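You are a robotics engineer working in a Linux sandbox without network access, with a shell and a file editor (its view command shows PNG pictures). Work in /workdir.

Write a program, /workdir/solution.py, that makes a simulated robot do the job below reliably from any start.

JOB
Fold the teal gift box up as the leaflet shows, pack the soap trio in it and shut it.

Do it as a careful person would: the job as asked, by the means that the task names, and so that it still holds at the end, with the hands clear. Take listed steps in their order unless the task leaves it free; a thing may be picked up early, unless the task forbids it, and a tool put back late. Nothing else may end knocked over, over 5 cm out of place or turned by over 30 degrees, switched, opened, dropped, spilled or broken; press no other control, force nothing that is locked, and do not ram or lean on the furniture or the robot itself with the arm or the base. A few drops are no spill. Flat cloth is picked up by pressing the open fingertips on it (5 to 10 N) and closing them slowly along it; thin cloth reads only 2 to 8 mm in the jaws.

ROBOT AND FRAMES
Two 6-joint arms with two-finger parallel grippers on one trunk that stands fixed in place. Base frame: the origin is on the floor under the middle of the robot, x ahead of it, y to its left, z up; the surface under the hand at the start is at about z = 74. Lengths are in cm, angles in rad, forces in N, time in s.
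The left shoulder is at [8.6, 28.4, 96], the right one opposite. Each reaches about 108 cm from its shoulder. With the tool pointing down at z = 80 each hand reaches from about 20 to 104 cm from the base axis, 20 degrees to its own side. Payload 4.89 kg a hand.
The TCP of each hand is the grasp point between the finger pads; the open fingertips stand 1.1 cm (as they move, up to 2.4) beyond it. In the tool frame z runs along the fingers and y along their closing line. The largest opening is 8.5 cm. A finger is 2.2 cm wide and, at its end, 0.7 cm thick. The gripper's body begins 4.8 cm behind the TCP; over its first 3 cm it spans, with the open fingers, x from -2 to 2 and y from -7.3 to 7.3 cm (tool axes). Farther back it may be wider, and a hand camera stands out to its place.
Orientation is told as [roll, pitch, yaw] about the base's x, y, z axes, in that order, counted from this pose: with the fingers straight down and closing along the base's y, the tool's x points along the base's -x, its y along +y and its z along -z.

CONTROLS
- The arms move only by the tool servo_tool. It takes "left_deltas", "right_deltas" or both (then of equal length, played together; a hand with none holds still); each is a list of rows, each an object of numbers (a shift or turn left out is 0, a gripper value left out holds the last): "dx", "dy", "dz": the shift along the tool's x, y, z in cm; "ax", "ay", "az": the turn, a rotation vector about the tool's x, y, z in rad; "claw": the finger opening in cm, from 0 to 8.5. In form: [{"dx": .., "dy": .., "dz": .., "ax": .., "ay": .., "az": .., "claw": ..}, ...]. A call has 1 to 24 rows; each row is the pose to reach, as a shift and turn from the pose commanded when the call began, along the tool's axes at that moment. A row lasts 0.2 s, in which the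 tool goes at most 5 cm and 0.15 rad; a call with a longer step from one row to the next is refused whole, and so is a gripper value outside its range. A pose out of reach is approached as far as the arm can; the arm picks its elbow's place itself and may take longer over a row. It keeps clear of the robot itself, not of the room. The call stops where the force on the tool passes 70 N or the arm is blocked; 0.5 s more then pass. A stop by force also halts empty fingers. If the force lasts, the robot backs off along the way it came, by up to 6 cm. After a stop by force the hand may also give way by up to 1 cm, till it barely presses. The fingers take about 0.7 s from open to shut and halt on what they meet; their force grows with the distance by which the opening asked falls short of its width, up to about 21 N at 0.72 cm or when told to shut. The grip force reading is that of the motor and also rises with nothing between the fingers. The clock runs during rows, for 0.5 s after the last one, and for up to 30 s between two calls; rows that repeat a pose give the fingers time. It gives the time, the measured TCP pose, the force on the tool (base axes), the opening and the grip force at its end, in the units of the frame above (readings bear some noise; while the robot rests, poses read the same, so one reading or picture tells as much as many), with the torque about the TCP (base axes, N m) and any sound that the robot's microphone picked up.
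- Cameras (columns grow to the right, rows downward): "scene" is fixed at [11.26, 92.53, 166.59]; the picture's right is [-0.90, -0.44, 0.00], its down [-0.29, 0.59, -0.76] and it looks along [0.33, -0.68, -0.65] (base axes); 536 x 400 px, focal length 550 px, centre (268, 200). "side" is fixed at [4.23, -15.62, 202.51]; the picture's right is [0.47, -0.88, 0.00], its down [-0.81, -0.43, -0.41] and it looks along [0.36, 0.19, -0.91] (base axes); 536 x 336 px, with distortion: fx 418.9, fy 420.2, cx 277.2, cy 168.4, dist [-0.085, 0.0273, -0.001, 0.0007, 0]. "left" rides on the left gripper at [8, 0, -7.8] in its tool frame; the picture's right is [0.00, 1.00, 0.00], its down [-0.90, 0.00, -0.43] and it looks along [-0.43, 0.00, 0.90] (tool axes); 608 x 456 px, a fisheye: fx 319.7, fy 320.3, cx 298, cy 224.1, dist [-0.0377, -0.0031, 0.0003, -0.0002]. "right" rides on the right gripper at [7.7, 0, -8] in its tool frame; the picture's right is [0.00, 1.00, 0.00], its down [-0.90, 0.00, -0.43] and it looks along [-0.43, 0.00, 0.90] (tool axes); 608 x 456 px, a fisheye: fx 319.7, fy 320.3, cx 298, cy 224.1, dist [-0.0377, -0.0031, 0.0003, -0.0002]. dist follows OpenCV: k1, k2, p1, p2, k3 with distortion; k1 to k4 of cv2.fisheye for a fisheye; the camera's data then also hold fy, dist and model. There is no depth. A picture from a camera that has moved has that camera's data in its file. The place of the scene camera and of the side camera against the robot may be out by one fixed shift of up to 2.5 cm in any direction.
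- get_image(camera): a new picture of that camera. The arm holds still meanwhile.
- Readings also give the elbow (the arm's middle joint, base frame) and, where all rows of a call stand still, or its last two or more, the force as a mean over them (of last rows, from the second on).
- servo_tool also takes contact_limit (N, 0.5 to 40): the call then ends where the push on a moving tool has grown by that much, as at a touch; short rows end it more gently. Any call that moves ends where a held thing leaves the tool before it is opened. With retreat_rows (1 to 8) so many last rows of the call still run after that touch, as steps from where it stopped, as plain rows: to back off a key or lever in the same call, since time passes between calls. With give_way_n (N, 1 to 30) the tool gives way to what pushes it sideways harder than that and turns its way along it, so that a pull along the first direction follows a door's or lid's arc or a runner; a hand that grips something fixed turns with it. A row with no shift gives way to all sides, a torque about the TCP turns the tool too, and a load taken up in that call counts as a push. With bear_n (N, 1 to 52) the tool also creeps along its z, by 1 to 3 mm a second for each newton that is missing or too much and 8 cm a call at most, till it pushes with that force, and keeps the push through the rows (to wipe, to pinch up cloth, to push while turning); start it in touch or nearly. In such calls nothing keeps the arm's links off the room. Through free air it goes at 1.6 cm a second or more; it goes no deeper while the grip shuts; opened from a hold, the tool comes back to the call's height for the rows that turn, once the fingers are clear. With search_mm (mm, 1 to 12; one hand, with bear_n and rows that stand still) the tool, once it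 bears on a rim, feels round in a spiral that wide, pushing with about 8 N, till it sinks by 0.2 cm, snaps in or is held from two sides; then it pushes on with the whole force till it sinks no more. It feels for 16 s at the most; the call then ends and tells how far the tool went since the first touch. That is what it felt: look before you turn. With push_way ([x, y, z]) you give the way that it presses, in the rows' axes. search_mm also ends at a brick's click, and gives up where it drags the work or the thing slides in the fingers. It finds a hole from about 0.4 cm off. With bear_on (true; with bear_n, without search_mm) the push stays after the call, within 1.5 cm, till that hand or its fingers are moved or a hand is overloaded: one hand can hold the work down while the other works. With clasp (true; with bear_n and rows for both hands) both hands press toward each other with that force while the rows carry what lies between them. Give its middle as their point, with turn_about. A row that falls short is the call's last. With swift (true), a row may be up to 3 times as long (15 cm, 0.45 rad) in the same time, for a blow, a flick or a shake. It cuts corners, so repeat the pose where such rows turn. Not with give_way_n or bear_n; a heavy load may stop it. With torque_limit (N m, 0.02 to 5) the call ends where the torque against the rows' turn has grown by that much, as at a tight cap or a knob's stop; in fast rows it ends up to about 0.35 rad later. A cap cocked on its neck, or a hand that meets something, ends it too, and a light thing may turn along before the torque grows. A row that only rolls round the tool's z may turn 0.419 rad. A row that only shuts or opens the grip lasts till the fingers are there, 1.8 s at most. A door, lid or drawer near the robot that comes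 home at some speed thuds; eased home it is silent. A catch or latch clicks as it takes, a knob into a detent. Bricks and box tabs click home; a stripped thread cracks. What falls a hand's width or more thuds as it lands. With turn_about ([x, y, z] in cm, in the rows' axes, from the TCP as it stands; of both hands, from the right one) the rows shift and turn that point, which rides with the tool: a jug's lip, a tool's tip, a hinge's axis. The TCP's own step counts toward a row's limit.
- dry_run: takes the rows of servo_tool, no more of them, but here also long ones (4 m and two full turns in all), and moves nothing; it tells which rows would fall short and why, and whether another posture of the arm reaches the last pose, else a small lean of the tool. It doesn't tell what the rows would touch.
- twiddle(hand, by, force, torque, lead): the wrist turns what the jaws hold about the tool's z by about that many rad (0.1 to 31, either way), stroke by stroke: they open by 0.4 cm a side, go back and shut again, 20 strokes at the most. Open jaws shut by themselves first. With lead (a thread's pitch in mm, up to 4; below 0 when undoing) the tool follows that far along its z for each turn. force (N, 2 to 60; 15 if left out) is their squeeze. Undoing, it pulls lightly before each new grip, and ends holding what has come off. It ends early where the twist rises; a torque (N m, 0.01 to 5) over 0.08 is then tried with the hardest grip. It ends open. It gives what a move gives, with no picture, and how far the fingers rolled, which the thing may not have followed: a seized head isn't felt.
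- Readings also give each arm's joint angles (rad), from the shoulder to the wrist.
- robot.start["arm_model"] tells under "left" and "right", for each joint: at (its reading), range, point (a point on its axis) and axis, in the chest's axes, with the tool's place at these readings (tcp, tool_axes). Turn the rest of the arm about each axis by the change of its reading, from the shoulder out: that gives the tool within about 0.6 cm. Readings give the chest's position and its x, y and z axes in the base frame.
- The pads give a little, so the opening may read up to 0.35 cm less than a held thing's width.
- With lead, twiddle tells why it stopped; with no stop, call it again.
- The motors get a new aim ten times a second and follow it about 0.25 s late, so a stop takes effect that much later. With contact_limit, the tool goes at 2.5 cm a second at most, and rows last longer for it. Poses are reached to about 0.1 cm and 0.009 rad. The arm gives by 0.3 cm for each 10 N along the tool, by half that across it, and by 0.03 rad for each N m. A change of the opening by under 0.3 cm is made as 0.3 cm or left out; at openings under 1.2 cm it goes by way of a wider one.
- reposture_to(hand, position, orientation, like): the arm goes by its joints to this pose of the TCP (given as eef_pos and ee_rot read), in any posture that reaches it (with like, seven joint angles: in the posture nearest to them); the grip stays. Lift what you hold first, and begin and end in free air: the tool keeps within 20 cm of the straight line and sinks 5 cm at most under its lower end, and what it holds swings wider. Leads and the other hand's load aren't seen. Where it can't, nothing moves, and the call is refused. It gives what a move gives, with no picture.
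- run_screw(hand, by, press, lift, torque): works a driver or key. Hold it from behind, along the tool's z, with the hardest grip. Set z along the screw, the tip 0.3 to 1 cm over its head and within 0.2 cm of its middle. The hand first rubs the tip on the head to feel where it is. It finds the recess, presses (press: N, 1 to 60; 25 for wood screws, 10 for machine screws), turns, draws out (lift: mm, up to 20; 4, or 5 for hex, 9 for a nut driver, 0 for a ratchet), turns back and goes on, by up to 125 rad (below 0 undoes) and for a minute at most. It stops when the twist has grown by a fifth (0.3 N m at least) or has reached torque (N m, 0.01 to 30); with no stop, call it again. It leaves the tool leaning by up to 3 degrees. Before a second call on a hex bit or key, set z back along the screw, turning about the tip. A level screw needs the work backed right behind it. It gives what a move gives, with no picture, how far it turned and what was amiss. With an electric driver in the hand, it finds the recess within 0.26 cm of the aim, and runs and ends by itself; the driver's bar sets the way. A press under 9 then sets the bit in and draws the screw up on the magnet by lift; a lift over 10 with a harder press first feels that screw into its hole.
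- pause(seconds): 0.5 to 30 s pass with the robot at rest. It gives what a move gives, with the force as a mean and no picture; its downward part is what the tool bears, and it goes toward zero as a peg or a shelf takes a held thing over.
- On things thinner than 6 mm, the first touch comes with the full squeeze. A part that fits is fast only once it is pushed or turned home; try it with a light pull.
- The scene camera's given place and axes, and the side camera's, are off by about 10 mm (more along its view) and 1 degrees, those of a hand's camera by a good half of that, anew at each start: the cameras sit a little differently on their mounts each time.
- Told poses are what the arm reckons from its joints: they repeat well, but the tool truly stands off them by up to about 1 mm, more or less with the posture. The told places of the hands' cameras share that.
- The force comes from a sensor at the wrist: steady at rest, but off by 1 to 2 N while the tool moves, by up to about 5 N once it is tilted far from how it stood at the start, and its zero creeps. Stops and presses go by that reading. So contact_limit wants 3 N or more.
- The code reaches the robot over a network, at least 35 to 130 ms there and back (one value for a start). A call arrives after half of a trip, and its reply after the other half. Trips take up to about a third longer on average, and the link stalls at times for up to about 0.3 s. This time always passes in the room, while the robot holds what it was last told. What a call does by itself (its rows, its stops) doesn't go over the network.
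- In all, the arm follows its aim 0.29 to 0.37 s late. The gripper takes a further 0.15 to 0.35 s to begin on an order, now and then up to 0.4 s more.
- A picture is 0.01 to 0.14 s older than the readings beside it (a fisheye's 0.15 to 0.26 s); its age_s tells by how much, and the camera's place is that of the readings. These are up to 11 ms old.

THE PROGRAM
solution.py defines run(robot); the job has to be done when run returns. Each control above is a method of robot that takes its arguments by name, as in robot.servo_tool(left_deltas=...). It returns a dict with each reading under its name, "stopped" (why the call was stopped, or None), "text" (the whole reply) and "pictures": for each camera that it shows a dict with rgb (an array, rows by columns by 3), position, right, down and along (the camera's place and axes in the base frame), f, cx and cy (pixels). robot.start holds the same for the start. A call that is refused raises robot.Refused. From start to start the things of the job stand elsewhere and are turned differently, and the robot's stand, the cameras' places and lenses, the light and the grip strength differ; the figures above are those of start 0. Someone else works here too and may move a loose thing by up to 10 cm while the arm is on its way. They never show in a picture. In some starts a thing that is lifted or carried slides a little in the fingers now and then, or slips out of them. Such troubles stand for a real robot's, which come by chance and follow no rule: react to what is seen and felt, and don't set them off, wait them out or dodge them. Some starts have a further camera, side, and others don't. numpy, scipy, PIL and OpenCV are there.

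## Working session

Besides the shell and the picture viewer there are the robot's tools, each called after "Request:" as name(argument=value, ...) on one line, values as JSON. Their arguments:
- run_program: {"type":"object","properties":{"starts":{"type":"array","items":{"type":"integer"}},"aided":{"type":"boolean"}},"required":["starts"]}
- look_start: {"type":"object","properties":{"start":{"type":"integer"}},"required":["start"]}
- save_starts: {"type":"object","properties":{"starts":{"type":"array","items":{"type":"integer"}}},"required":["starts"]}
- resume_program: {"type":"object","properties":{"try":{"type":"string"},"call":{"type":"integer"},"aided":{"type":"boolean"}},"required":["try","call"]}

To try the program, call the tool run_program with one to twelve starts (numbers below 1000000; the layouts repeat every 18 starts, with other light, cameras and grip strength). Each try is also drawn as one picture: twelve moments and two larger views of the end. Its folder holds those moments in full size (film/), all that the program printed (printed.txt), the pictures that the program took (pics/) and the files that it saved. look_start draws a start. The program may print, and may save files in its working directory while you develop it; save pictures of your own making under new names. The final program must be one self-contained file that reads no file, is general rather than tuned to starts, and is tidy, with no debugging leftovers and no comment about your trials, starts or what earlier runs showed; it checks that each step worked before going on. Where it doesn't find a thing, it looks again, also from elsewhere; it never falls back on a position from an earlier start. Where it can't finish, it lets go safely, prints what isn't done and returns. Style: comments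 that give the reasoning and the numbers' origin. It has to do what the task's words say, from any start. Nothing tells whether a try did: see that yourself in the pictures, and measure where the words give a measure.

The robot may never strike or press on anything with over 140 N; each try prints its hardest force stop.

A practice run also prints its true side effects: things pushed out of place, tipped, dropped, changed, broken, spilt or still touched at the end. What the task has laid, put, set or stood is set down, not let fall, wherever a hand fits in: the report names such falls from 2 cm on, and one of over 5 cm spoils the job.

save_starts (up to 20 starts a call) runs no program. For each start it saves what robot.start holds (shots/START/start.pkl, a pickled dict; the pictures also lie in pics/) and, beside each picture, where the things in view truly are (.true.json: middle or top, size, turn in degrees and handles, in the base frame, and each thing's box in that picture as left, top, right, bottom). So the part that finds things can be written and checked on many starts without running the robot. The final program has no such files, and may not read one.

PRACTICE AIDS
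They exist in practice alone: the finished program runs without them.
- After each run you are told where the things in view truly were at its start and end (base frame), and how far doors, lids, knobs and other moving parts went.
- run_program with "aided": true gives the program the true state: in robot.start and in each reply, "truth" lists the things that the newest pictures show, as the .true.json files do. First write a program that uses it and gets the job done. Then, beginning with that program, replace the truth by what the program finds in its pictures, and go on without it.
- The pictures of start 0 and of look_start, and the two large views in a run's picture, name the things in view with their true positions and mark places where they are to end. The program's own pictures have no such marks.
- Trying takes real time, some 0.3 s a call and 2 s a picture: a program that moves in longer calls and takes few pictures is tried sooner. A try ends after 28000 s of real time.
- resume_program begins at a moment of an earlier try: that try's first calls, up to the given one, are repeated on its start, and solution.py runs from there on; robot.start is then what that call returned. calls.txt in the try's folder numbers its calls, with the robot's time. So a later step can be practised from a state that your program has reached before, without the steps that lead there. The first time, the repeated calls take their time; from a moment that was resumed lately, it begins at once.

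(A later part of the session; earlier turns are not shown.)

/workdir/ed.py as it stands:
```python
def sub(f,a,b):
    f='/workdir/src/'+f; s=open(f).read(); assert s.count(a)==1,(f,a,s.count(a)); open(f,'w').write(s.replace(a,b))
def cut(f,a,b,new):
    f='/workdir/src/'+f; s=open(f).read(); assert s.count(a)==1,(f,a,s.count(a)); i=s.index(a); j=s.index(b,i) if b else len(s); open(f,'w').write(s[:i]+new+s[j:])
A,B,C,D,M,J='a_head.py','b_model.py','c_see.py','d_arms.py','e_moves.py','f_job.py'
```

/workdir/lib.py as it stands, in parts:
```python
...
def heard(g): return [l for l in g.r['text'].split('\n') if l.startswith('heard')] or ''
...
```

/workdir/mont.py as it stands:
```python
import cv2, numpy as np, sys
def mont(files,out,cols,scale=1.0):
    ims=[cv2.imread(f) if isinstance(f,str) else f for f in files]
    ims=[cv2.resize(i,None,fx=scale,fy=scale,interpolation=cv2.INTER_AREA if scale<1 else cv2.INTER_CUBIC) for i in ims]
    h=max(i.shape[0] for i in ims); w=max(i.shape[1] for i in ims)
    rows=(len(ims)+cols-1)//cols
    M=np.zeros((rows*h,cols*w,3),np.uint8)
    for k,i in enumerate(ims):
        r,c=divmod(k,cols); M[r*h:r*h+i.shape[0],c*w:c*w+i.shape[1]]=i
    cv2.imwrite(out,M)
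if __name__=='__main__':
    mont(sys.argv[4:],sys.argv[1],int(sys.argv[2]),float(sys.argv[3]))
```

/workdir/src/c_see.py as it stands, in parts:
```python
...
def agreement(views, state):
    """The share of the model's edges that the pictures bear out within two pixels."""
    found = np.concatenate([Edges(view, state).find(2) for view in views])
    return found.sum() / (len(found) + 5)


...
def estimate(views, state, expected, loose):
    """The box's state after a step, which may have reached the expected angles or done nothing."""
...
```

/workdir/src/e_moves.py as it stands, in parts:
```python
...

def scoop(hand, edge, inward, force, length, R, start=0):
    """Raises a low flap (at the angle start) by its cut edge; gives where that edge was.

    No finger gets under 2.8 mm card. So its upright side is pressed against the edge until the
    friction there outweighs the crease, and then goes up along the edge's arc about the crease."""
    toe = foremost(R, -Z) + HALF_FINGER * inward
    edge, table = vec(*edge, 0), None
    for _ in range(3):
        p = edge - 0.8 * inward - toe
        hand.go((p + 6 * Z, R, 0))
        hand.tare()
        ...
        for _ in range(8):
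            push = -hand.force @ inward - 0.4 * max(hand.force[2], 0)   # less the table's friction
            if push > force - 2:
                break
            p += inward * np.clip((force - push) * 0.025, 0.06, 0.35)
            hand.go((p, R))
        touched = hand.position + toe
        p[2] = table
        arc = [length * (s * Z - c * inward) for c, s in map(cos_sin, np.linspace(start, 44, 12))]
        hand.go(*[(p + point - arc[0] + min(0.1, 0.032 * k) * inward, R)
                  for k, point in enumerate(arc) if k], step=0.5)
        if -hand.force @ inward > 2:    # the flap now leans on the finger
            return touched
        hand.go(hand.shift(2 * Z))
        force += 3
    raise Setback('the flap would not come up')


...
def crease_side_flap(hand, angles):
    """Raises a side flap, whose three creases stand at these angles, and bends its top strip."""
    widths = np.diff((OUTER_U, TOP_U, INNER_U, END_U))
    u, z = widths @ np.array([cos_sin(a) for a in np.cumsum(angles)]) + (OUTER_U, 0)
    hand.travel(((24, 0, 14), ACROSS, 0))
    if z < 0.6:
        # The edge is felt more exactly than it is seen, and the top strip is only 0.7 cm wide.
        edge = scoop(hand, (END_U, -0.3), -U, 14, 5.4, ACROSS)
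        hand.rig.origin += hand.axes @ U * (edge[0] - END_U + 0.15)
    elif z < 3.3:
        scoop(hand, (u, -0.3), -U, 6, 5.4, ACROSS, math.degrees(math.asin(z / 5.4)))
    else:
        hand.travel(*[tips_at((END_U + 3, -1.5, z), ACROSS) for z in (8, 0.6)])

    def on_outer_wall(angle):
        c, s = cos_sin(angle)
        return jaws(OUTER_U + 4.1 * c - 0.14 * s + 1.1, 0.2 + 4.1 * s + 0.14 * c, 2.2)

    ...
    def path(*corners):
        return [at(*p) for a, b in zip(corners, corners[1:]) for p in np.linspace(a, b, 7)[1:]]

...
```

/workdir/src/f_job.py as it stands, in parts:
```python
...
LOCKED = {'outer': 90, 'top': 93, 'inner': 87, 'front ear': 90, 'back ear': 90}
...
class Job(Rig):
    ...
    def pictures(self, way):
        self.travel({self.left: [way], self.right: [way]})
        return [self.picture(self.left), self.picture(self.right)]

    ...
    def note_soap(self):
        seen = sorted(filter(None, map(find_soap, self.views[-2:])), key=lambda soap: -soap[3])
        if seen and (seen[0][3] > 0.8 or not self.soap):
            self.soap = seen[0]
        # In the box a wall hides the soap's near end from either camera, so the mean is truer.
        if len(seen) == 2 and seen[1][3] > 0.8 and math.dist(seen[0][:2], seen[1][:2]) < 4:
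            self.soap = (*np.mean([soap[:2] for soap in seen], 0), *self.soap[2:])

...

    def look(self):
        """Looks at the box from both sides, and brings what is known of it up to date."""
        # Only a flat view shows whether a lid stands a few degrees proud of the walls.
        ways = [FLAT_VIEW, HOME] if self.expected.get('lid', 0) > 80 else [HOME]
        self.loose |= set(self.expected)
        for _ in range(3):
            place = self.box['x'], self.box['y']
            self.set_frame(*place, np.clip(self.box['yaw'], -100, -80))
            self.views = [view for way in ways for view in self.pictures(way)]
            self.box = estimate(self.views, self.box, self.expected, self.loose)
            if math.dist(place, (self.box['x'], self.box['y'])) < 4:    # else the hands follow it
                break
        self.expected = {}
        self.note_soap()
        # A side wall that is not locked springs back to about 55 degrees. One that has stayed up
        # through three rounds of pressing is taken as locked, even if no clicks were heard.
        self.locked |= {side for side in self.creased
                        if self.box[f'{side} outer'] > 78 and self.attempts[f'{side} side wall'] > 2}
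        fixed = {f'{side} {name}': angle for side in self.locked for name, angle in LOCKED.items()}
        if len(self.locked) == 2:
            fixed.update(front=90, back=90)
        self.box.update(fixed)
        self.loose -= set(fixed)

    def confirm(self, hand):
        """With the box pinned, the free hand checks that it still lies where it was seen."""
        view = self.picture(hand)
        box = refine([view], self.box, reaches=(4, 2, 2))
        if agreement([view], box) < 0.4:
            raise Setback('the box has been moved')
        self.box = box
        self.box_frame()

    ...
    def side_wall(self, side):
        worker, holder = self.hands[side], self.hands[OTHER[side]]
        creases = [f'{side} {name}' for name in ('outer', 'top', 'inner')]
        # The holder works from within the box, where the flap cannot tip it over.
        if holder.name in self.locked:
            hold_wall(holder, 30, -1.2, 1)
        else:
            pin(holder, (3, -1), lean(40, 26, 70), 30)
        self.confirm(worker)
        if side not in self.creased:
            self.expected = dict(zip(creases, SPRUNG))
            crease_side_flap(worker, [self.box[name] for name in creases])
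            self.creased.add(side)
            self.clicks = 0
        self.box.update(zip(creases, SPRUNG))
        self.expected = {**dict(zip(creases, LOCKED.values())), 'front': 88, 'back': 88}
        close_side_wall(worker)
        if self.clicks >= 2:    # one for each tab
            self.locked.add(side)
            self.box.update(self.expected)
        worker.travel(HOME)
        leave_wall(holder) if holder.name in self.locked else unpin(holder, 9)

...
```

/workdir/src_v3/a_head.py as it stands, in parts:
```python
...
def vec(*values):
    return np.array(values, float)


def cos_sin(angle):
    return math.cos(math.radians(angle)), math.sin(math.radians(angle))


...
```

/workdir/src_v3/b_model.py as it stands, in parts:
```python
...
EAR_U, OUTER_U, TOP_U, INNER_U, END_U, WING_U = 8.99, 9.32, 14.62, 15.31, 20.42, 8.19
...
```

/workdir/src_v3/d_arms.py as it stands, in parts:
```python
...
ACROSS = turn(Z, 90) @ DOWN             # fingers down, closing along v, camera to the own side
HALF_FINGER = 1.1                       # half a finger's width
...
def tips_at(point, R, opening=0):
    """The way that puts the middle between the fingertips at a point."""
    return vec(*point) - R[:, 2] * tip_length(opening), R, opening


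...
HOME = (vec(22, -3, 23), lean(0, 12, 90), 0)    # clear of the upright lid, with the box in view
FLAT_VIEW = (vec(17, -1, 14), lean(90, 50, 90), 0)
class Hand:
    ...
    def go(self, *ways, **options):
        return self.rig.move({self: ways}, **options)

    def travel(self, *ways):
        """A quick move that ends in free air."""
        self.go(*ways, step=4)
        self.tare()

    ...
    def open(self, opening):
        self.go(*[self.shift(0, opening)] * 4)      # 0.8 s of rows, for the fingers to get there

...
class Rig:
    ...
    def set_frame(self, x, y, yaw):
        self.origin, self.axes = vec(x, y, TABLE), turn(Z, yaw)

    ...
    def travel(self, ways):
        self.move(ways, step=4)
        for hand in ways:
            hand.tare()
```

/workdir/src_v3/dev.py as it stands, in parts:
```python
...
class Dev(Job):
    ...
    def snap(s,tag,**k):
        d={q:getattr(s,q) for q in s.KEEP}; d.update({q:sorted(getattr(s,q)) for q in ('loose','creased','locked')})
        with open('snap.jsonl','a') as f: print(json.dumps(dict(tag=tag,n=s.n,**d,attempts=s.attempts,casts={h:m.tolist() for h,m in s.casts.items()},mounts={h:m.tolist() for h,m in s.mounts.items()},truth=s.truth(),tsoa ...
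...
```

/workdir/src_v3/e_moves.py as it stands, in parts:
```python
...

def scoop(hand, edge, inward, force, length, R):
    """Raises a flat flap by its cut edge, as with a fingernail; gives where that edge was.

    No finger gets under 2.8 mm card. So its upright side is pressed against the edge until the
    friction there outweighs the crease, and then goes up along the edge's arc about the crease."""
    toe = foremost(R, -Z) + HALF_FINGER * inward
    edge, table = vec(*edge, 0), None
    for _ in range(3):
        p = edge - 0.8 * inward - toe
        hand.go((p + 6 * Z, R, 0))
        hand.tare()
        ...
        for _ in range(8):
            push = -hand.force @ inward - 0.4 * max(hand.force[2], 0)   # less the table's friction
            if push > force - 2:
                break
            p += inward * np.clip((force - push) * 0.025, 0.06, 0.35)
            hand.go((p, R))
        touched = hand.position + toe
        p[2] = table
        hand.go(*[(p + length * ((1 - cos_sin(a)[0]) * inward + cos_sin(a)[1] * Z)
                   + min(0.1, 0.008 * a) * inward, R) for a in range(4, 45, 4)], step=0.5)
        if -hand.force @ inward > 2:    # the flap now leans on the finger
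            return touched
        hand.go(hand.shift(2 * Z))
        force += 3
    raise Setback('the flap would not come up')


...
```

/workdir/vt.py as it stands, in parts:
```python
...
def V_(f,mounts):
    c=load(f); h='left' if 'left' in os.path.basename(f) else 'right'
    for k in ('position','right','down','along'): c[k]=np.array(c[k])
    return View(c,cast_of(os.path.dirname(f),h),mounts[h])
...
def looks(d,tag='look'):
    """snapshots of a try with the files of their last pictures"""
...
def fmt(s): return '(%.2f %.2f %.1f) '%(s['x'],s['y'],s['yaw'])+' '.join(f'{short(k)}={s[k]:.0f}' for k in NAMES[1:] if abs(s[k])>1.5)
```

```bash
cd /workdir; sed -E 's/  +/ /g; s/<[lr] [^>]*>//' runs/070_start0/log.txt | grep -E "close_side|SEEN|TRUTH|!!!" | grep -v "w=0.0 *$" | cut -c1-150
```

```text
 [28] close_side_wall:915  r p=[21.21 -1.21 6.15] F=[1. 0.7 1. ] w=5.0 
 [29] close_side_wall:918  r p=[ 8.67 -1.21 6.97] F=[2.5 1.2 0.2] w=5.04 
 [30] close_side_wall:919  r p=[ 7.94 -1.15 6.59] F=[ 0.6 -1. -0.1] w=4.68 
 [31] close_side_wall:919  r p=[ 7.27 -1.16 5.86] F=[-0.1 0.1 0.8] w=4.41 
 [32] close_side_wall:919  r p=[ 7.72 -1.19 4.36] F=[-1.8 -1.1 0.9] w=3.59 
 [33] close_side_wall:919  r p=[ 8.07 -1.15 4.04] F=[-2.3 -0.8 1. ] w=2.75 
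 [34] close_side_wall:919  r p=[ 8.38 -1.12 4.1 ] F=[-8.1 -1.8 0.7] w=2.25 
 [35] close_side_wall:919  r p=[ 8.69 -1.12 4.17] F=[-11.2 -0.3 3. ] w=1.95 
 [36] close_side_wall:927  r p=[ 9.09 -1.17 4.22] F=[ 1.8 -0.2 -0.4] w=0.97 
 [37] close_side_wall:930  r p=[ 9.08 -1.17 4.13] F=[ 4.5 -3.5 24.3] w=0.97 ['heard: click, click'] 
 [38] close_side_wall:931  r p=[ 9.11 -1.17 4.13] F=[0.3 0.7 0.8] w=0.97 
 [39] close_side_wall:932  r p=[ 9.07 -1.17 4.16] F=[-0.8 -0.4 -0.6] w=3.04 
 [40] close_side_wall:933  r p=[ 9.06 -1.2 10.13] F=[-1. -0.7 -0.9] w=3.04 
[51] t=590 SEEN (36.83 0.80 -90.6) front=89 back=90 Lfe=90 Lbe=92 Rfe=90 Rbe=90 Ro=90 Rt=93 Ri=87 agree 0.92 soap [ 40.65 -29.48 178.91 0.97]
 TRUTH (36.73 0.73 -90.9) front=85 back=90 tuck=2 Lfe=88 Lbe=90 Rfe=90 Rbe=90 Ro=90 Rt=94 Ri=87 tilt 0 soap ([40.6, -29.5, 75.4], -1.0) stale ['back',
 [79] close_side_wall:915 l p=[21.16 -1.1 6.25] F=[1.4 0.5 0.9] w=5.0  
 [80] close_side_wall:918 l p=[ 8.73 -1.17 6.96] F=[2.4 1.6 1.6] w=5.04  
 [81] close_side_wall:919 l p=[ 7.91 -1.16 6.54] F=[ 0.7 1.2 -0.3] w=4.68  
 [82] close_side_wall:919 l p=[ 7.33 -1.21 5.82] F=[-0.4 0.2 0.3] w=4.41  
 [83] close_side_wall:919 l p=[ 7.7 -1.2 4.33] F=[-0.8 0.1 2.6] w=3.49  
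 [84] close_side_wall:919 l p=[ 8.16 -1.21 4. ] F=[-1.3 -0.4 2.6] w=2.56  stopped in row 1 (left hand): the held thing left the tool; the commanded po
 [85] close_side_wall:919 l p=[ 8.16 -1.22 4. ] F=[-1.3 0.8 -0.1] w=2.56  
 [86] close_side_wall:919 l p=[ 8.42 -1.24 4.11] F=[-7.4 1.3 -0.4] w=2.29  
 [87] close_side_wall:919 l p=[ 8.81 -1.21 4.16] F=[-7.8 0.4 0.3] w=1.81  
 [88] close_side_wall:927 l p=[ 9.12 -1.21 4.29] F=[ 1.9 0.1 -2.1] w=0.92  
 [89] close_side_wall:930 l p=[ 9.11 -1.2 4.06] F=[ 4.5 -5. 23.3] w=0.97  ['heard: click, click'] 
 [90] close_side_wall:931 l p=[ 9.14 -1.21 4.06] F=[-0.4 2. -0.2] w=0.97  
 [91] close_side_wall:932 l p=[ 9.12 -1.24 4.2 ] F=[-1.4 -0.2 -0.1] w=3.04  
 [92] close_side_wall:933 l p=[ 9.13 -1.22 10.18] F=[-1.8 -0.3 -1.1] w=3.04  
[103] t=692 SEEN (36.88 1.23 -90.4) front=90 back=90 Lfe=90 Lbe=90 Lo=90 Lt=93 Li=87 Rfe=90 Rbe=90 Ro=90 Rt=93 Ri=87 agree 0.91 soap [ 40.63 -29.52 17
 TRUTH (36.77 1.20 -90.3) front=88 back=90 tuck=2 Lfe=90 Lbe=90 Lo=90 Lt=95 Li=86 Rfe=90 Rbe=90 Ro=90 Rt=94 Ri=86 tilt 0 soap ([40.6, -29.5, 75.4], -1
```

```bash
cd /workdir; ./mk.py from=068_start8 "first=right side wall" nth=0 "last=left side wall" n=4; grep -n "" runs/068_start8/calls.txt | sed -n '250,253p' | cut -c1-100
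```

```text
resume call 230 of 454
250:250 489.8 s servo_tool
251:251 491.1 s servo_tool
252:252 491.9 s servo_tool
253:253 497.5 s pause
```

Request:
resume_program(try="068_start8", call=230, aided=true)

```text
start 8: the program ran to its end; ended at 634 s after 101 calls; force stops 0; side effects: none; picture: runs/071_start8/film.png
truly, at the start (base frame, cm): teal gift box middle [67.3, 10.7, 74.1], turned -133.0 degrees; soap trio middle [62.0, -16.8, 75.4], turned -141.0 degrees; teal gift box inside top [67.6, 10.4, 74.3], turned -133.0 degrees; teal gift box right lid wing middle [72.6, -8.0, 74.1], turned to 0.0 degrees (shut 90.0, open 0.0); teal gift box left front ear middle [69.1, 24.7, 74.1], turned to -0.0 degrees (shut 90.0, open 0.0); teal gift box right back ear middle [65.5, -3.3, 74.1], turned to 0.0 degrees (shut 90.0, open 0.0); teal gift box right inner wall middle [55.1, -2.4, 74.1], turned to 0.0 degrees (shut 90.0, open 0.0); teal gift box front wall middle [61.3, 16.3, 74.1], turned to 0.0 degrees (shut 90.0, open 0.0); teal gift box right wall top middle [57.1, -0.3, 74.1], turned to 0.0 degrees (shut 90.0, open 0.0); teal gift box right outer wall middle [59.2, 1.9, 74.1], turned to -0.0 degrees (shut 90.0, open 0.0); teal gift box left outer wall middle [75.5, 19.5, 74.1], turned to -0.0 degrees (shut 90.0, open 0.0); teal gift box left wall top middle [77.5, 21.7, 74.1], turned to 0.0 degrees (shut 90.0, open 0.0); teal gift box left inner wall middle [79.5, 23.8, 74.1], turned to 0.0 degrees (shut 90.0, open 0.0); teal gift box lid middle [79.4, -0.5, 74.1], turned to -0.0 degrees (shut 90.0, open 0.0); teal gift box tuck flap middle [85.1, -5.8, 74.1], turned to -0.0 degrees (shut 90.0, open 0.0); teal gift box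 right front ear middle [53.5, 7.8, 74.1], turned to -0.0 degrees (shut 90.0, open 0.0)
truly, at the end (base frame, cm): teal gift box middle [55.4, -2.1, 74.1], turned -95.0 degrees; soap trio middle [63.0, -37.0, 75.4], turned -180.0 degrees; teal gift box inside top [55.7, -2.1, 74.3], turned -95.0 degrees; teal gift box left lid wing middle [62.0, 7.5, 85.1], turned to 0.2 degrees (shut 90.0, open 0.0); teal gift box right lid wing middle [60.3, -12.7, 85.1], turned to -0.1 degrees (shut 90.0, open 0.0); teal gift box left wall top middle [56.1, 6.9, 79.5], turned to 89.3 degrees (shut 90.0, open 0.0); teal gift box right wall top middle [54.6, -11.1, 79.5], turned to 90.5 degrees (shut 90.0, open 0.0); teal gift box left outer wall middle [56.1, 7.2, 76.8], turned to 89.5 degrees (shut 90.0, open 0.0); teal gift box tuck flap middle [61.2, -2.6, 92.7], turned to 1.3 degrees (shut 90.0, open 0.0); teal gift box left front ear middle [52.9, 7.1, 76.7], turned to 89.5 degrees (shut 90.0, open 0.0); teal gift box left inner wall middle [56.1, 6.5, 76.9], turned to 89.9 degrees (shut 90.0, open 0.0); teal gift box right outer wall middle [54.6, -11.4, 76.8], turned to 89.5 degrees (shut 90.0, open 0.0); teal gift box right front ear middle [51.5, -10.8, 76.7], turned to 89.5 degrees (shut 90.0, open 0.0); teal gift box right inner wall middle [54.6, -10.7, 76.8], turned to 88.7 degrees (shut 90.0, open 0.0); teal gift box left back ear middle [59.3, 6.6, 76.7], turned to 89.5 degrees (shut 90.0, open 0.0); teal gift box right back ear middle [57.8, -11.4, 76.7], turned to 89.5 degrees (shut 90.0, open 0.0)
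truly, parts that move: teal gift box right lid wing turns from 90 (shut) to 0 (open) degrees: 0 at the start, -0.1 to 0.2 on the way, -0.1 at the end; teal gift box left front ear turns from 90 (shut) to 0 (open) degrees: -0 at the start, -49.7 to 156.9 on the way, 89.5 at the end; teal gift box right back ear turns from 90 (shut) to 0 (open) degrees: 0 at the start, -50.2 to 155 on the way, 89.5 at the end; teal gift box right inner wall turns from 90 (shut) to 0 (open) degrees: 0 at the start, 0 to 109.1 on the way, 88.7 at the end; teal gift box front wall turns from 90 (shut) to 0 (open) degrees: 0 at the start, 0 to 152.1 on the way, 90.4 at the end; teal gift box right wall top turns from 90 (shut) to 0 (open) degrees: 0 at the start, -0.4 to 97.8 on the way, 90.5 at the end; teal gift box right outer wall turns from 90 (shut) to 0 (open) degrees: -0 at the start, -0.1 to 90.4 on the way, 89.5 at the end; teal gift box left outer wall turns from 90 (shut) to 0 (open) degrees: -0 at the start, -4.7 to 90 on the way, 89.5 at the end
right side wall, left side wall
```

```bash
cd /workdir; sed -E 's/  +/ /g; s/<[lr] [^>]*>//' runs/071_start8/log.txt | grep -E "scoop|crease|SEEN|TRUTH|!!!|heard" | cut -c1-140 | head -48
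```

```text
 [7] crease_side_flap:869  r p=[24.02 -0.02 14.09] F=[ 0.6 -0.8 -0.1] w=0.0 
 [8] scoop:697  r p=[22.28 -0.27 8.28] F=[-0.3 -0. 0.4] w=0.0 
 [9] scoop:699  r p=[22.33 -0.34 2.91] F=[ 0.1 0.2 -0.3] w=0.0 
 [10] scoop:703  r p=[22.31 -0.35 2.39] F=[-0.1 -0.3 0.4] w=0.0 stopped in row 8 (right hand): the force on the tool changed by as much as w
 [11] scoop:707  r p=[21.74 -0.26 2.41] F=[ 2.9 -0.8 4.3] w=0.0 
 [12] scoop:714  r p=[21.52 -0.26 2.39] F=[7.8 1.2 4.8] w=0.0 
 [13] scoop:714  r p=[21.5 -0.25 2.4 ] F=[13.2 -0. 2.5] w=0.0 
 [14] scoop:718  r p=[19.7 -0.25 6.28] F=[ 5.1 -0.4 3.2] w=0.0 
 [15] crease_side_flap:888  r p=[ 8.68 -1.46 10.44] F=[1.1 0.2 2. ] w=0.0 
 [16] crease_side_flap:890  r p=[13.85 -1.13 14.25] F=[ 0.3 -0.1 -0.3] w=7.03 
 [17] crease_side_flap:894  r p=[14.48 -1.2 2.66] F=[2.1 0.4 4.4] w=2.2 
 [18] crease_side_flap:896  r p=[14.12 -1.15 2.63] F=[ 9. -2.1 5.3] w=2.34 
 [19] crease_side_flap:896  r p=[13.79 -1.16 2.71] F=[10.5 -1. 5. ] w=2.42 
 [20] crease_side_flap:896  r p=[13.37 -1.16 2.71] F=[14.1 -1.4 4.3] w=2.45 
 [21] crease_side_flap:896  r p=[13.78 -1.08 3.05] F=[18.5 -1.5 14.2] w=0.28 
 [22] crease_side_flap:896  r p=[13.78 -1.08 3.05] F=[18.7 -1.5 14.1] w=0.28 
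 [23] crease_side_flap:906  r p=[13.56 -1.09 3.1 ] F=[16.9 -1.1 10.1] w=0.28 
 [25] crease_side_flap:908  r p=[13.13 -1.09 5.47] F=[-1.4 1.9 -1.8] w=0.28 
 [26] crease_side_flap:909  r p=[13.12 -1.14 5.52] F=[ 0.2 -0.3 -0.3] w=3.99 
 [27] crease_side_flap:910  r p=[13.95 -1.23 12.69] F=[-0.2 -0. -0.3] w=3.99 
 [36] close_side_wall:930  r p=[ 8.91 -1.11 3.96] F=[ 0.9 -7.1 24.3] w=0.94 ['heard: click, click'] 
[50] t=538 SEEN (55.15 -2.52 -94.5) front=90 back=89 Lfe=92 Lbe=90 Rfe=90 Rbe=90 Ro=90 Rt=93 Ri=87 agree 0.93 soap [ 62.87 -37.08 180.68 0.9
 TRUTH (55.17 -2.50 -94.6) front=91 back=92 Lfe=89 Lbe=88 Rfe=90 Rbe=90 Ro=90 Rt=87 Ri=92 tilt 0 soap ([63.0, -37.0, 75.4], -180.0) stale ['
 [57] crease_side_flap:869 l p=[23.97 -0.05 14.02] F=[ 0.8 -0.1 0.7] w=0.0  
 [58] scoop:697 l p=[22.37 -0.32 8.3 ] F=[ 0.1 -0.2 -0.1] w=0.0  
 [59] scoop:699 l p=[22.35 -0.33 2.93] F=[-0.1 -0.7 0.6] w=0.0  
 [60] scoop:703 l p=[22.31 -0.33 2.4 ] F=[ 0.2 0.2 -0.1] w=0.0  stopped in row 8 (left hand): the force on the tool changed by as much as wa
 [61] scoop:707 l p=[21.71 -0.15 2.38] F=[3.4 0. 4.7] w=0.0  
 [62] scoop:714 l p=[21.48 -0.21 2.37] F=[ 6.2 -0.3 4.8] w=0.0  
 [63] scoop:714 l p=[21.46 -0.2 2.37] F=[11.6 -1.6 5.6] w=0.0  
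 [64] scoop:714 l p=[21.45 -0.21 2.38] F=[14.9 0.5 4.9] w=0.0  
 [65] scoop:718 l p=[19.45 -0.21 6.15] F=[4.3 1.1 1.6] w=0.0  
 [66] crease_side_flap:888 l p=[ 8.56 -1.45 10.39] F=[1. 1.1 1.5] w=0.0  
 [67] crease_side_flap:890 l p=[13.8 -1.15 14.15] F=[-0. 0.8 -0.3] w=7.03  
 [68] crease_side_flap:894 l p=[14.47 -1.1 2.64] F=[ 2.5 -0.3 4.5] w=2.27  
 [69] crease_side_flap:896 l p=[14.15 -1.1 2.59] F=[ 9.9 -1.7 5.3] w=2.42  
 [70] crease_side_flap:896 l p=[13.87 -1.1 2.68] F=[11.8 -3.2 5.3] w=2.42  
 [71] crease_side_flap:896 l p=[13.42 -1.1 2.72] F=[14.4 0.2 5. ] w=2.34  
 [72] crease_side_flap:896 l p=[13.81 -1.12 3.01] F=[15.4 -2.5 12.7] w=0.66  
 [73] crease_side_flap:896 l p=[13.81 -1.12 3.01] F=[15.4 -2.3 12.9] w=0.66  
 [74] crease_side_flap:906 l p=[13.53 -1.09 3. ] F=[15.5 -0.9 7.6] w=0.66  
 [76] crease_side_flap:908 l p=[13.22 -1.17 5.55] F=[3.4 1.1 1.3] w=0.28  
 [77] crease_side_flap:909 l p=[13.14 -1.15 5.53] F=[ 1. -0.7 0.7] w=3.99  
 [78] crease_side_flap:910 l p=[14. -1.14 12.65] F=[-0. -0.3 -0.1] w=3.99  
 [87] close_side_wall:930 l p=[ 9.07 -1.23 4. ] F=[ 2.4 -8.2 27.6] w=0.91  ['heard: click, click'] 
[101] t=634 SEEN (55.35 -2.10 -94.6) front=90 back=90 Lfe=90 Lbe=90 Lo=90 Lt=93 Li=87 Rfe=90 Rbe=90 Ro=90 Rt=93 Ri=87 agree 0.92 soap [ 62.8
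 TRUTH (55.37 -2.10 -94.6) front=90 back=88 Lfe=90 Lbe=90 Lo=90 Lt=89 Li=90 Rfe=90 Rbe=90 Ro=90 Rt=90 Ri=89 tilt 0 soap ([63.0, -37.0, 75.4]
```

```bash
cd /workdir; cat t.py vt.py
```

```text
from vt import *
import sys
from multiprocessing import Pool
def one(a):
    r,s=a
    vs=[V_(f,s['mounts']) for f in s['files']]; ex=s['expected']; b=dict(s['before']); t=s['truth']
    loose=set(s['loose'])|set(ex)
    st=estimate(vs,b,ex,loose)
    err={k:st[k]-t[k] for k in s['fresh'] if k in loose}
    n=sum(len(Edges(v,st).pixels) for v in vs)
    return r,s['step'],np.array([st[k]-t[k] for k in POSE]),agreement(vs,st),n,err,st
if __name__=='__main__':
    jobs=[(r,s) for r in sys.argv[1:] for s in looks('runs/'+r) if s['step'] not in ('slide box','set soap aside','calibrate')]
    jobs=[j for i,j in enumerate(jobs) if sum(q[0]==j[0] and q[1]['step']==j[1]['step'] for q in jobs[:i])<2]
    with Pool(2) as p: R=p.map(one,jobs)
    for r,step,e,ag,n,err,st in R: print(r[4:],step[:14].ljust(14),e,'%.2f'%ag,n,' '.join(f'{short(k)}{v:+.0f}' for k,v in err.items() if abs(v)>3.5),'|',' '.join(f'{k[0]}={st[k]:.0f}' for k in ('front','back','lid','tuck')))
    print('rms',np.sqrt(np.mean([r[2]**2 for r in R],0)),'agree',np.mean([r[3] for r in R]))
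# offline vision test helpers
import json, glob, os, time, numpy as np, cv2
exec(''.join(open(f'/workdir/src/{f}.py').read() for f in ('a_head','b_model','c_see')))
from cam import load, ortho
from mont import mont
np.set_printoptions(suppress=True,precision=2,linewidth=200)
def V_(f,mounts):
    c=load(f); h='left' if 'left' in os.path.basename(f) else 'right'
    for k in ('position','right','down','along'): c[k]=np.array(c[k])
    return View(c,cast_of(os.path.dirname(f),h),mounts[h])
def cast_of(d,h):
    f=f'{d}/000_{h}.png'
    if not os.path.exists(f) or not os.path.exists(f[:-3]+'json'):
        n=d.split('start')[-1].split('/')[0]; f=f'/workdir/shots/{n}/pics/000_{h}.png'
    return colour_cast(load(f))
FLAT={**dict.fromkeys(NAMES[1:],0.),'x':55.,'y':10.,'yaw':-90.}
def draw(v,state,scale=2,panels=None):
    im=cv2.resize(np.ascontiguousarray(v.picture['rgb'][:,:,::-1]),None,fx=scale,fy=scale,interpolation=cv2.INTER_CUBIC)
    e=Edges(v,state); f=e.find(2)
    for p,k in zip(e.pixels,f): cv2.circle(im,tuple(np.int32(np.round(((p+.5)*scale-.5)*16)).tolist()),20,(0,255,0) if k else (0,0,255),-1,cv2.LINE_AA,4)
    return im
def looks(d,tag='look'):
    """snapshots of a try with the files of their last pictures"""
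    S=[json.loads(l) for l in open(d+'/snap.jsonl')]
    calls=[l for l in open(d+'/calls.txt').read().strip().split('\n') if l[:1].isdigit()]
    fs=sorted((f for f in glob.glob(d+'/pics/*.png') if not os.path.basename(f).startswith('000')),key=lambda f:int(os.path.basename(f).split('_')[0]))
    out=[]; step=''
    for s in S:
        if s['tag'].startswith('begin'): step=s['tag'][6:]
        if s['tag']!=tag: continue
        k=s['npic'] if 'npic' in s else sum('get_image' in l for l in calls[:s['n']])
        s['files']=fs[k-s.get('nviews',2):k]; s['step']=step; s['mounts']={h:np.array(m) for h,m in s['mounts'].items()}; out.append(s)
    return out
def short(k): return k if ' ' not in k else k[0].upper()+''.join(w[0] for w in k.split()[1:])
def fmt(s): return '(%.2f %.2f %.1f) '%(s['x'],s['y'],s['yaw'])+' '.join(f'{short(k)}={s[k]:.0f}' for k in NAMES[1:] if abs(s[k])>1.5)
```

```bash
cd /workdir; cat > /tmp/a.py <<'E'
import sys; sys.path.insert(0,'/workdir')
from vt import *
s=[s for s in looks('runs/068_start8') if s['step']=='right side wall'][0]
vs=[V_(f,s['mounts']) for f in s['files']]
b=dict(s['before']); cr=['right outer','right top','right inner']; b.update(dict.fromkeys(cr,0.))
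ex=dict(zip(cr,(50,50,60)))
t=time.time(); st=estimate(vs,b,ex,set(s['loose'])|set(ex)|{'right front ear','right back ear'}); print(fmt(st),agreement(vs,st),time.time()-t); print(fmt(s['truth']))
E
python3 /tmp/a.py; python3 t.py 068_start0 068_start3 | grep -E "side|rms"
```

```text
(54.98 -2.47 -95.5) front=91 back=84 Lfe=93 Lbe=90 Rfe=89 Rbe=89 Rt=8 Ri=13 0.9181818181818182 1.411789894104004
(55.00 -2.50 -95.5) front=91 back=92 Lfe=90 Lbe=88 Rfe=89 Rbe=88 Ri=20
start0 right side wal [0.12 0.02 0.08] 0.93 506 Rt+11 Ri-12 | f=88 b=86 l=-2 t=1
start0 right side wal [0.12 0.06 0.08] 0.92 475  | f=89 b=88 l=-2 t=1
start0 left side wall [0.12 0.05 0.16] 0.92 392 Lt-27 | f=90 b=90 l=-2 t=1
start3 right side wal [-0.03  0.    0.1 ] 0.92 517 Rt+11 Ri-13 | f=88 b=85 l=-1 t=-1
start3 right side wal [-0.01  0.04  0.1 ] 0.92 500  | f=89 b=89 l=-2 t=-1
start3 left side wall [ 0.02  0.08 -0.07] 0.87 465 Lo-4 Lt-46 Li-75 | f=90 b=90 l=-2 t=-1
rms [0.08 0.05 0.14] agree 0.9241511521419178
```

```bash
cd /workdir; python3 - <<'E'
from ed import *
cut(J,'    def look(self):','    def confirm(self','''    def look(self):
        """Looks at the box from both sides, and brings what is known of it up to date."""
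        fixed = {f'{side} {name}': angle for side in self.locked for name, angle in LOCKED.items()}
        if len(self.locked) == 2:
            fixed.update(front=90, back=90)
        self.box.update(fixed)
        expected = {name: angle for name, angle in self.expected.items() if name not in fixed}
        self.loose, self.expected = (self.loose | set(expected)) - set(fixed), {}
        # Only a flat view shows whether a lid stands a few degrees proud of the walls.
        ways = [FLAT_VIEW, HOME] if expected.get('lid', 0) > 80 else [HOME]
        for _ in range(3):
            place = self.box['x'], self.box['y']
            self.set_frame(*place, np.clip(self.box['yaw'], -100, -80))
            self.views = [view for way in ways for view in self.pictures(way)]
            self.box = estimate(self.views, self.box, expected, self.loose)
            if math.dist(place, (self.box['x'], self.box['y'])) < 4:    # else the hands follow it
                break
        self.note_soap()
        # A side wall that is not locked springs back to about 55 degrees. One that has stayed up
        # through three rounds of pressing is taken as locked, even if no clicks were heard.
        self.locked |= {side for side in self.creased
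                        if self.box[f'{side} outer'] > 78 and self.attempts[f'{side} side wall'] > 2}

''')
sub(J,'''            self.locked.add(side)
            self.box.update(self.expected)
''','''            self.locked.add(side)
''')
E
python3 - <<'E'
import json
S=[json.loads(l) for l in open('/workdir/runs/068_start8/snap.jsonl')]
s=[s for s in S if s['tag']=='begin left side wall'][0]
b=s['box']; b.update({'right outer':0.,'right top':8.,'right inner':13.})
open('/tmp/set.txt','w').write(repr(dict(box=b,creased=[],locked=[],loose=sorted(set(s['loose'])|{'right outer','right top','right inner','right front ear','right back ear'}))))
E
./mk.py from=068_start8 "first=left side wall" nth=0 "last=left side wall" n=4 "set=$(cat /tmp/set.txt)"
```

```text
resume call 287 of 454
```

Request:
resume_program(try="068_start8", call=287, aided=true)

```text
start 8: the program ran to its end; ended at 892 s after 207 calls; force stops 0; side effects: none; picture: runs/072_start8/film.png
truly, at the start (base frame, cm): teal gift box middle [67.3, 10.7, 74.1], turned -133.0 degrees; soap trio middle [62.0, -16.8, 75.4], turned -141.0 degrees; teal gift box inside top [67.6, 10.4, 74.3], turned -133.0 degrees; teal gift box right lid wing middle [72.6, -8.0, 74.1], turned to 0.0 degrees (shut 90.0, open 0.0); teal gift box left front ear middle [69.1, 24.7, 74.1], turned to -0.0 degrees (shut 90.0, open 0.0); teal gift box right back ear middle [65.5, -3.3, 74.1], turned to 0.0 degrees (shut 90.0, open 0.0); teal gift box right inner wall middle [55.1, -2.4, 74.1], turned to 0.0 degrees (shut 90.0, open 0.0); teal gift box front wall middle [61.3, 16.3, 74.1], turned to 0.0 degrees (shut 90.0, open 0.0); teal gift box right wall top middle [57.1, -0.3, 74.1], turned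 to 0.0 degrees (shut 90.0, open 0.0); teal gift box right outer wall middle [59.2, 1.9, 74.1], turned to -0.0 degrees (shut 90.0, open 0.0); teal gift box left outer wall middle [75.5, 19.5, 74.1], turned to -0.0 degrees (shut 90.0, open 0.0); teal gift box left wall top middle [77.5, 21.7, 74.1], turned to 0.0 degrees (shut 90.0, open 0.0); teal gift box left inner wall middle [79.5, 23.8, 74.1], turned to 0.0 degrees (shut 90.0, open 0.0); teal gift box lid middle [79.4, -0.5, 74.1], turned to -0.0 degrees (shut 90.0, open 0.0); teal gift box tuck flap middle [85.1, -5.8, 74.1], turned to -0.0 degrees (shut 90.0, open 0.0); teal gift box right front ear middle [53.5, 7.8, 74.1], turned to -0.0 degrees (shut 90.0, open 0.0)
truly, at the end (base frame, cm): teal gift box middle [55.0, -1.3, 74.1], turned -96.0 degrees; soap trio middle [63.0, -37.0, 75.4], turned -180.0 degrees; teal gift box inside top [55.4, -1.3, 74.3], turned -96.0 degrees; teal gift box left lid wing middle [61.7, 8.2, 85.1], turned to 0.2 degrees (shut 90.0, open 0.0); teal gift box right lid wing middle [59.7, -12.0, 85.1], turned to 0.2 degrees (shut 90.0, open 0.0); teal gift box left wall top middle [55.9, 7.7, 79.4], turned to 94.2 degrees (shut 90.0, open 0.0); teal gift box right wall top middle [54.0, -10.3, 79.4], turned to 94.9 degrees (shut 90.0, open 0.0); teal gift box left outer wall middle [55.9, 8.0, 76.8], turned to 89.5 degrees (shut 90.0, open 0.0); teal gift box tuck flap middle [60.7, -1.9, 92.7], turned to 1.3 degrees (shut 90.0, open 0.0); teal gift box left front ear middle [52.7, 8.0, 76.7], turned to 89.5 degrees (shut 90.0, open 0.0); teal gift box left inner wall middle [55.8, 7.3, 76.8], turned to 86.0 degrees (shut 90.0, open 0.0); teal gift box right outer wall middle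 [54.0, -10.6, 76.8], turned to 89.5 degrees (shut 90.0, open 0.0); teal gift box right front ear middle [50.9, -9.9, 76.7], turned to 89.5 degrees (shut 90.0, open 0.0); teal gift box right inner wall middle [54.1, -10.0, 76.8], turned to 85.6 degrees (shut 90.0, open 0.0); teal gift box left back ear middle [59.1, 7.3, 76.7], turned to 89.5 degrees (shut 90.0, open 0.0); teal gift box right back ear middle [57.2, -10.6, 76.7], turned to 89.5 degrees (shut 90.0, open 0.0)
truly, parts that move: teal gift box right lid wing turns from 90 (shut) to 0 (open) degrees: 0 at the start, 0 to 0.2 on the way, 0.2 at the end; teal gift box left front ear turns from 90 (shut) to 0 (open) degrees: -0 at the start, -0 to 104 on the way, 89.5 at the end; teal gift box right back ear turns from 90 (shut) to 0 (open) degrees: 0 at the start, 0 to 90.5 on the way, 89.5 at the end; teal gift box right inner wall turns from 90 (shut) to 0 (open) degrees: 0 at the start, -26 to 109.8 on the way, 85.6 at the end; teal gift box front wall turns from 90 (shut) to 0 (open) degrees: 0 at the start, 0 to 92.4 on the way, 90.4 at the end; teal gift box right wall top turns from 90 (shut) to 0 (open) degrees: 0 at the start, -3.9 to 129.3 on the way, 94.9 at the end; teal gift box right outer wall turns from 90 (shut) to 0 (open) degrees: -0 at the start, -0.1 to 90.4 on the way, 89.5 at the end; teal gift box left outer wall turns from 90 (shut) to 0 (open) degrees: -0 at the start, -0.1 to 90 on the way, 89.5 at the end
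right side wall: the flap would not come up
right side wall: the flap would not come up
right side wall x3, left side wall
```

```bash
cd /workdir; sed -E 's/  +/ /g; s/<[lr] [^>]*>//' runs/072_start8/log.txt | grep -E "====|scoop|crease|SEEN|TRUTH|!!!|heard" | cut -c1-140 | head -32
```

```text
==== right side wall
 [7] crease_side_flap:869  r p=[23.97 -0.13 14.04] F=[ 1.2 -0.6 0.4] w=0.0 
 [8] scoop:697  r p=[21.91 -0.3 8.36] F=[-0.3 0.1 -0.6] w=0.0 
 [9] scoop:699  r p=[22.08 -0.29 2.8 ] F=[0.4 0. 0. ] w=0.0 
 [10] scoop:703  r p=[22.05 -0.34 2.43] F=[-0.2 -0.3 -0.4] w=0.0 stopped in row 7 (right hand): the force on the tool changed by as much as 
 [11] scoop:707  r p=[21.29 -0.3 2.4 ] F=[ 2.8 -0.8 4.7] w=0.0 
 [12] scoop:714  r p=[21.23 -0.29 2.4 ] F=[ 5.8 -1.4 5.1] w=0.0 
 [13] scoop:714  r p=[21.23 -0.29 2.4 ] F=[ 5.8 -1.4 5.2] w=0.0 
 [14] scoop:714  r p=[21.23 -0.3 2.38] F=[ 7.4 -1.4 4.9] w=0.0 
 [15] scoop:718  r p=[19.77 -0.27 4.16] F=[ 1.8 -0.4 0.2] w=0.0 
 [16] scoop:722  r p=[19.75 -0.27 6.19] F=[ 0.3 -0.3 -0.6] w=0.0 
 [17] scoop:697  r p=[21.9 -0.27 8.32] F=[-0.4 -0.2 -0.2] w=0.0 
 [18] scoop:699  r p=[21.99 -0.29 2.85] F=[-0.1 0.5 0.2] w=0.0 
 [19] scoop:707  r p=[21.34 -0.33 2.38] F=[ 1.6 -0.6 2. ] w=0.0 
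 [20] scoop:714  r p=[21.15 -0.3 2.41] F=[ 1.2 -1.2 1.7] w=0.0 
 [21] scoop:714  r p=[20.93 -0.29 2.39] F=[ 4. -0.4 2.2] w=0.0 
 [22] scoop:714  r p=[20.89 -0.3 2.42] F=[6.3 0.6 2.5] w=0.0 
 [23] scoop:714  r p=[20.83 -0.29 2.43] F=[ 7.4 -2. 3.4] w=0.0 
 [24] scoop:714  r p=[20.81 -0.28 2.43] F=[11. -2.3 5.5] w=0.0 
 [25] scoop:718  r p=[19.36 -0.31 4.24] F=[ 1.4 -1. 0. ] w=0.0 
 [26] scoop:722  r p=[19.28 -0.3 6.21] F=[ 1.3 0. -0.8] w=0.0 
 [27] scoop:697  r p=[21.98 -0.3 8.43] F=[ 0. -0.4 -0.2] w=0.0 
 [28] scoop:699  r p=[22. -0.34 2.79] F=[ 0.2 -0.1 0.3] w=0.0 
 [29] scoop:707  r p=[21.32 -0.27 2.4 ] F=[ 1.4 -0.4 2.1] w=0.0 
 [30] scoop:714  r p=[21.04 -0.27 2.39] F=[ 1.2 -0.2 1.1] w=0.0 
 [31] scoop:714  r p=[20.89 -0.27 2.43] F=[ 7.2 -0.7 2.8] w=0.0 
 [32] scoop:714  r p=[20.86 -0.26 2.49] F=[11.1 -1.9 5.2] w=0.0 
 [33] scoop:714  r p=[20.84 -0.25 2.49] F=[10.6 -2. 5.2] w=0.0 
 [34] scoop:714  r p=[20.47 -0.2 2.37] F=[ 3.6 -0.7 2.3] w=0.0 
 [35] scoop:714  r p=[20.21 -0.27 2.39] F=[ 1.7 -0.8 1.2] w=0.0 
 [36] scoop:714  r p=[19.96 -0.21 2.47] F=[ 5.3 -1.1 3.6] w=0.0 
 [37] scoop:714  r p=[19.85 -0.23 2.55] F=[6.6 0.1 5.5] w=0.0 
```

```bash
cd /workdir; python3 - <<'E'
from ed import *
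sub(M,'''def scoop(hand, edge, inward, force, length, R, start=0):
    """Raises a low flap (at the angle start) by its cut edge; gives where that edge was.
''','''def scoop(hand, edge, inward, force, length, R):
    """Raises a flat flap by its cut edge, as with a fingernail; gives where that edge was.
''')
sub(M,'''        arc = [length * (s * Z - c * inward) for c, s in map(cos_sin, np.linspace(start, 44, 12))]
        hand.go(*[(p + point - arc[0] + min(0.1, 0.032 * k) * inward, R)
                  for k, point in enumerate(arc) if k], step=0.5)
''','''        hand.go(*[(p + length * ((1 - cos_sin(a)[0]) * inward + cos_sin(a)[1] * Z)
                   + min(0.1, 0.008 * a) * inward, R) for a in range(4, 45, 4)], step=0.5)
''')
cut(M,'    if z < 0.6:','    def on_outer_wall','''    if z < 1:
        # The edge is felt more exactly than it is seen, and the top strip is only 0.7 cm wide.
        edge = scoop(hand, (END_U, -0.3), -U, 14, 5.4, ACROSS)
        hand.rig.origin += hand.axes @ U * (edge[0] - END_U + 0.15)
    else:
        # An edge that stands clear of the table is simply taken along its arc.
        hand.travel(*[tips_at((END_U + 3, -1.5, height), ACROSS) for height in (8, 0.4)])
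        arc = [5.4 * vec(*cos_sin(a)) for a in range(0, 50, 5) if 5.4 * cos_sin(a)[1] > z]
        hand.go(*[tips_at((u + HALF_FINGER + du, -1.5, 0.4 + dz), ACROSS)
                  for du, dz in (point - arc[0] for point in arc)], step=0.5)

''')
E
./mk.py from=068_start8 "first=left side wall" nth=0 "last=right side wall" n=4 "set=$(cat /tmp/set.txt)"
```

```text
resume call 287 of 454
```

Request:
resume_program(try="068_start8", call=287, aided=true)

```text
start 8: the program ran to its end; ended at 629 s after 44 calls; force stops 0; side effects: none; picture: runs/073_start8/film.png
truly, at the start (base frame, cm): teal gift box middle [67.3, 10.7, 74.1], turned -133.0 degrees; soap trio middle [62.0, -16.8, 75.4], turned -141.0 degrees; teal gift box inside top [67.6, 10.4, 74.3], turned -133.0 degrees; teal gift box right lid wing middle [72.6, -8.0, 74.1], turned to 0.0 degrees (shut 90.0, open 0.0); teal gift box left front ear middle [69.1, 24.7, 74.1], turned to -0.0 degrees (shut 90.0, open 0.0); teal gift box right back ear middle [65.5, -3.3, 74.1], turned to 0.0 degrees (shut 90.0, open 0.0); teal gift box right inner wall middle [55.1, -2.4, 74.1], turned to 0.0 degrees (shut 90.0, open 0.0); teal gift box front wall middle [61.3, 16.3, 74.1], turned to 0.0 degrees (shut 90.0, open 0.0); teal gift box right wall top middle [57.1, -0.3, 74.1], turned to 0.0 degrees (shut 90.0, open 0.0); teal gift box right outer wall middle [59.2, 1.9, 74.1], turned to -0.0 degrees (shut 90.0, open 0.0); teal gift box left outer wall middle [75.5, 19.5, 74.1], turned to -0.0 degrees (shut 90.0, open 0.0); teal gift box left wall top middle [77.5, 21.7, 74.1], turned to 0.0 degrees (shut 90.0, open 0.0); teal gift box left inner wall middle [79.5, 23.8, 74.1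], turned to 0.0 degrees (shut 90.0, open 0.0); teal gift box lid middle [79.4, -0.5, 74.1], turned to -0.0 degrees (shut 90.0, open 0.0); teal gift box tuck flap middle [85.1, -5.8, 74.1], turned to -0.0 degrees (shut 90.0, open 0.0); teal gift box right front ear middle [53.5, 7.8, 74.1], turned to -0.0 degrees (shut 90.0, open 0.0)
truly, at the end (base frame, cm): teal gift box middle [55.0, -2.3, 74.1], turned -96.0 degrees; soap trio middle [63.0, -37.0, 75.4], turned -180.0 degrees; teal gift box inside top [55.4, -2.4, 74.3], turned -96.0 degrees; teal gift box left lid wing middle [61.9, 7.2, 85.1], turned to 0.2 degrees (shut 90.0, open 0.0); teal gift box right lid wing middle [60.0, -13.0, 85.1], turned to 0.2 degrees (shut 90.0, open 0.0); teal gift box right wall top middle [54.1, -11.3, 79.4], turned to 91.0 degrees (shut 90.0, open 0.0); teal gift box left inner wall middle [56.8, 15.5, 74.2], turned to 0.4 degrees (shut 90.0, open 0.0); teal gift box right outer wall middle [54.1, -11.6, 76.8], turned to 89.5 degrees (shut 90.0, open 0.0); teal gift box left wall top middle [56.5, 12.6, 74.2], turned to -0.3 degrees (shut 90.0, open 0.0); teal gift box left front ear middle [52.7, 7.0, 76.7], turned to 89.4 degrees (shut 90.0, open 0.0); teal gift box right front ear middle [51.0, -11.0, 76.7], turned to 89.5 degrees (shut 90.0, open 0.0); teal gift box tuck flap middle [61.1, -2.9, 92.7], turned to 1.3 degrees (shut 90.0, open 0.0); teal gift box right inner wall middle [54.2, -10.9, 76.8], turned to 88.2 degrees (shut 90.0, open 0.0); teal gift box left back ear middle [59.1, 6.4, 76.7], turned to 88.2 degrees (shut 90.0, open 0.0); teal gift box right back ear middle [57.4, -11.6, 76.7], turned to 89.5 degrees (shut 90.0, open 0.0); teal gift box left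 outer wall middle [56.2, 9.6, 74.2], turned to 0.1 degrees (shut 90.0, open 0.0)
truly, parts that move: teal gift box right lid wing turns from 90 (shut) to 0 (open) degrees: 0 at the start, 0 to 0.2 on the way, 0.2 at the end; teal gift box left front ear turns from 90 (shut) to 0 (open) degrees: -0 at the start, -0 to 89.5 on the way, 89.4 at the end; teal gift box right back ear turns from 90 (shut) to 0 (open) degrees: 0 at the start, 0 to 89.8 on the way, 89.5 at the end; teal gift box right inner wall turns from 90 (shut) to 0 (open) degrees: 0 at the start, -9.9 to 108.5 on the way, 88.2 at the end; teal gift box front wall turns from 90 (shut) to 0 (open) degrees: 0 at the start, 0 to 90.8 on the way, 89.9 at the end; teal gift box right wall top turns from 90 (shut) to 0 (open) degrees: 0 at the start, 0 to 113.6 on the way, 91 at the end; teal gift box right outer wall turns from 90 (shut) to 0 (open) degrees: -0 at the start, -0 to 90.1 on the way, 89.5 at the end; teal gift box left outer wall turns from 90 (shut) to 0 (open) degrees: -0 at the start, -0 to 0.1 on the way, 0.1 at the end
right side wall
```

```bash
cd /workdir; sed -E 's/  +/ /g; s/<[lr] [^>]*>//' runs/073_start8/log.txt | grep -E "====|scoop|crease|SEEN|TRUTH|!!!|heard" | cut -c1-140 | head -32
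```

```text
==== right side wall
 [7] crease_side_flap:868  r p=[23.94 -0.12 14.05] F=[ 0.9 -1. -0.1] w=0.0 
 [8] crease_side_flap:875  r p=[23.43 -1.5 2.79] F=[ 0.1 0.5 -0.2] w=0.0 
 [9] crease_side_flap:877  r p=[20.25 -1.38 4.36] F=[4.8 3.4 2.2] w=0.0 
 [10] crease_side_flap:889  r p=[ 8.63 -1.59 10.33] F=[0.7 0.5 1.8] w=0.0 
 [11] crease_side_flap:891  r p=[13.86 -1.29 14.11] F=[ 0.4 -0.6 0. ] w=7.03 
 [12] crease_side_flap:895  r p=[14.39 -1.14 2.72] F=[2.2 0.7 4.2] w=2.27 
 [13] crease_side_flap:897  r p=[14.25 -1.13 2.62] F=[15.8 -1. 5.4] w=2.34 
 [14] crease_side_flap:897  r p=[13.93 -1.12 2.72] F=[15.3 0.6 4.7] w=2.34 
 [15] crease_side_flap:897  r p=[13.34 -1.11 2.76] F=[13.6 -0.4 4.5] w=2.42 
 [16] crease_side_flap:897  r p=[13.63 -1.11 3.03] F=[15. -1.2 11.3] w=0.28 
 [17] crease_side_flap:897  r p=[13.58 -1.11 3.02] F=[13.9 -0.1 10.8] w=0.28 
 [19] crease_side_flap:909  r p=[13.15 -1.09 5.52] F=[-0.6 3.9 -1.8] w=0.28 
 [20] crease_side_flap:910  r p=[13.14 -1.13 5.55] F=[ 0.3 -0.2 -0.2] w=3.99 
 [21] crease_side_flap:911  r p=[13.91 -1.21 12.81] F=[-0.3 0.3 -0.3] w=3.99 
 [30] close_side_wall:931  r p=[ 9.04 -1.12 4.07] F=[ 3.1 -7. 27.2] w=0.91 ['heard: click, click'] 
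[44] t=629 SEEN (55.00 -2.30 -95.5) front=90 back=89 Lfe=93 Lbe=91 Rfe=90 Rbe=90 Ro=90 Rt=93 Ri=87 agree 0.93 soap [ 62.85 -36.91 180.54 0.9
 TRUTH (55.00 -2.30 -95.5) front=91 back=83 Lfe=89 Lbe=88 Rfe=90 Rbe=90 Ro=90 Rt=91 Ri=88 tilt 0 soap ([63.0, -37.0, 75.4], -180.0) stale ['
```

```bash
cd /workdir; ./mk.py
```

```text
(no output)
```

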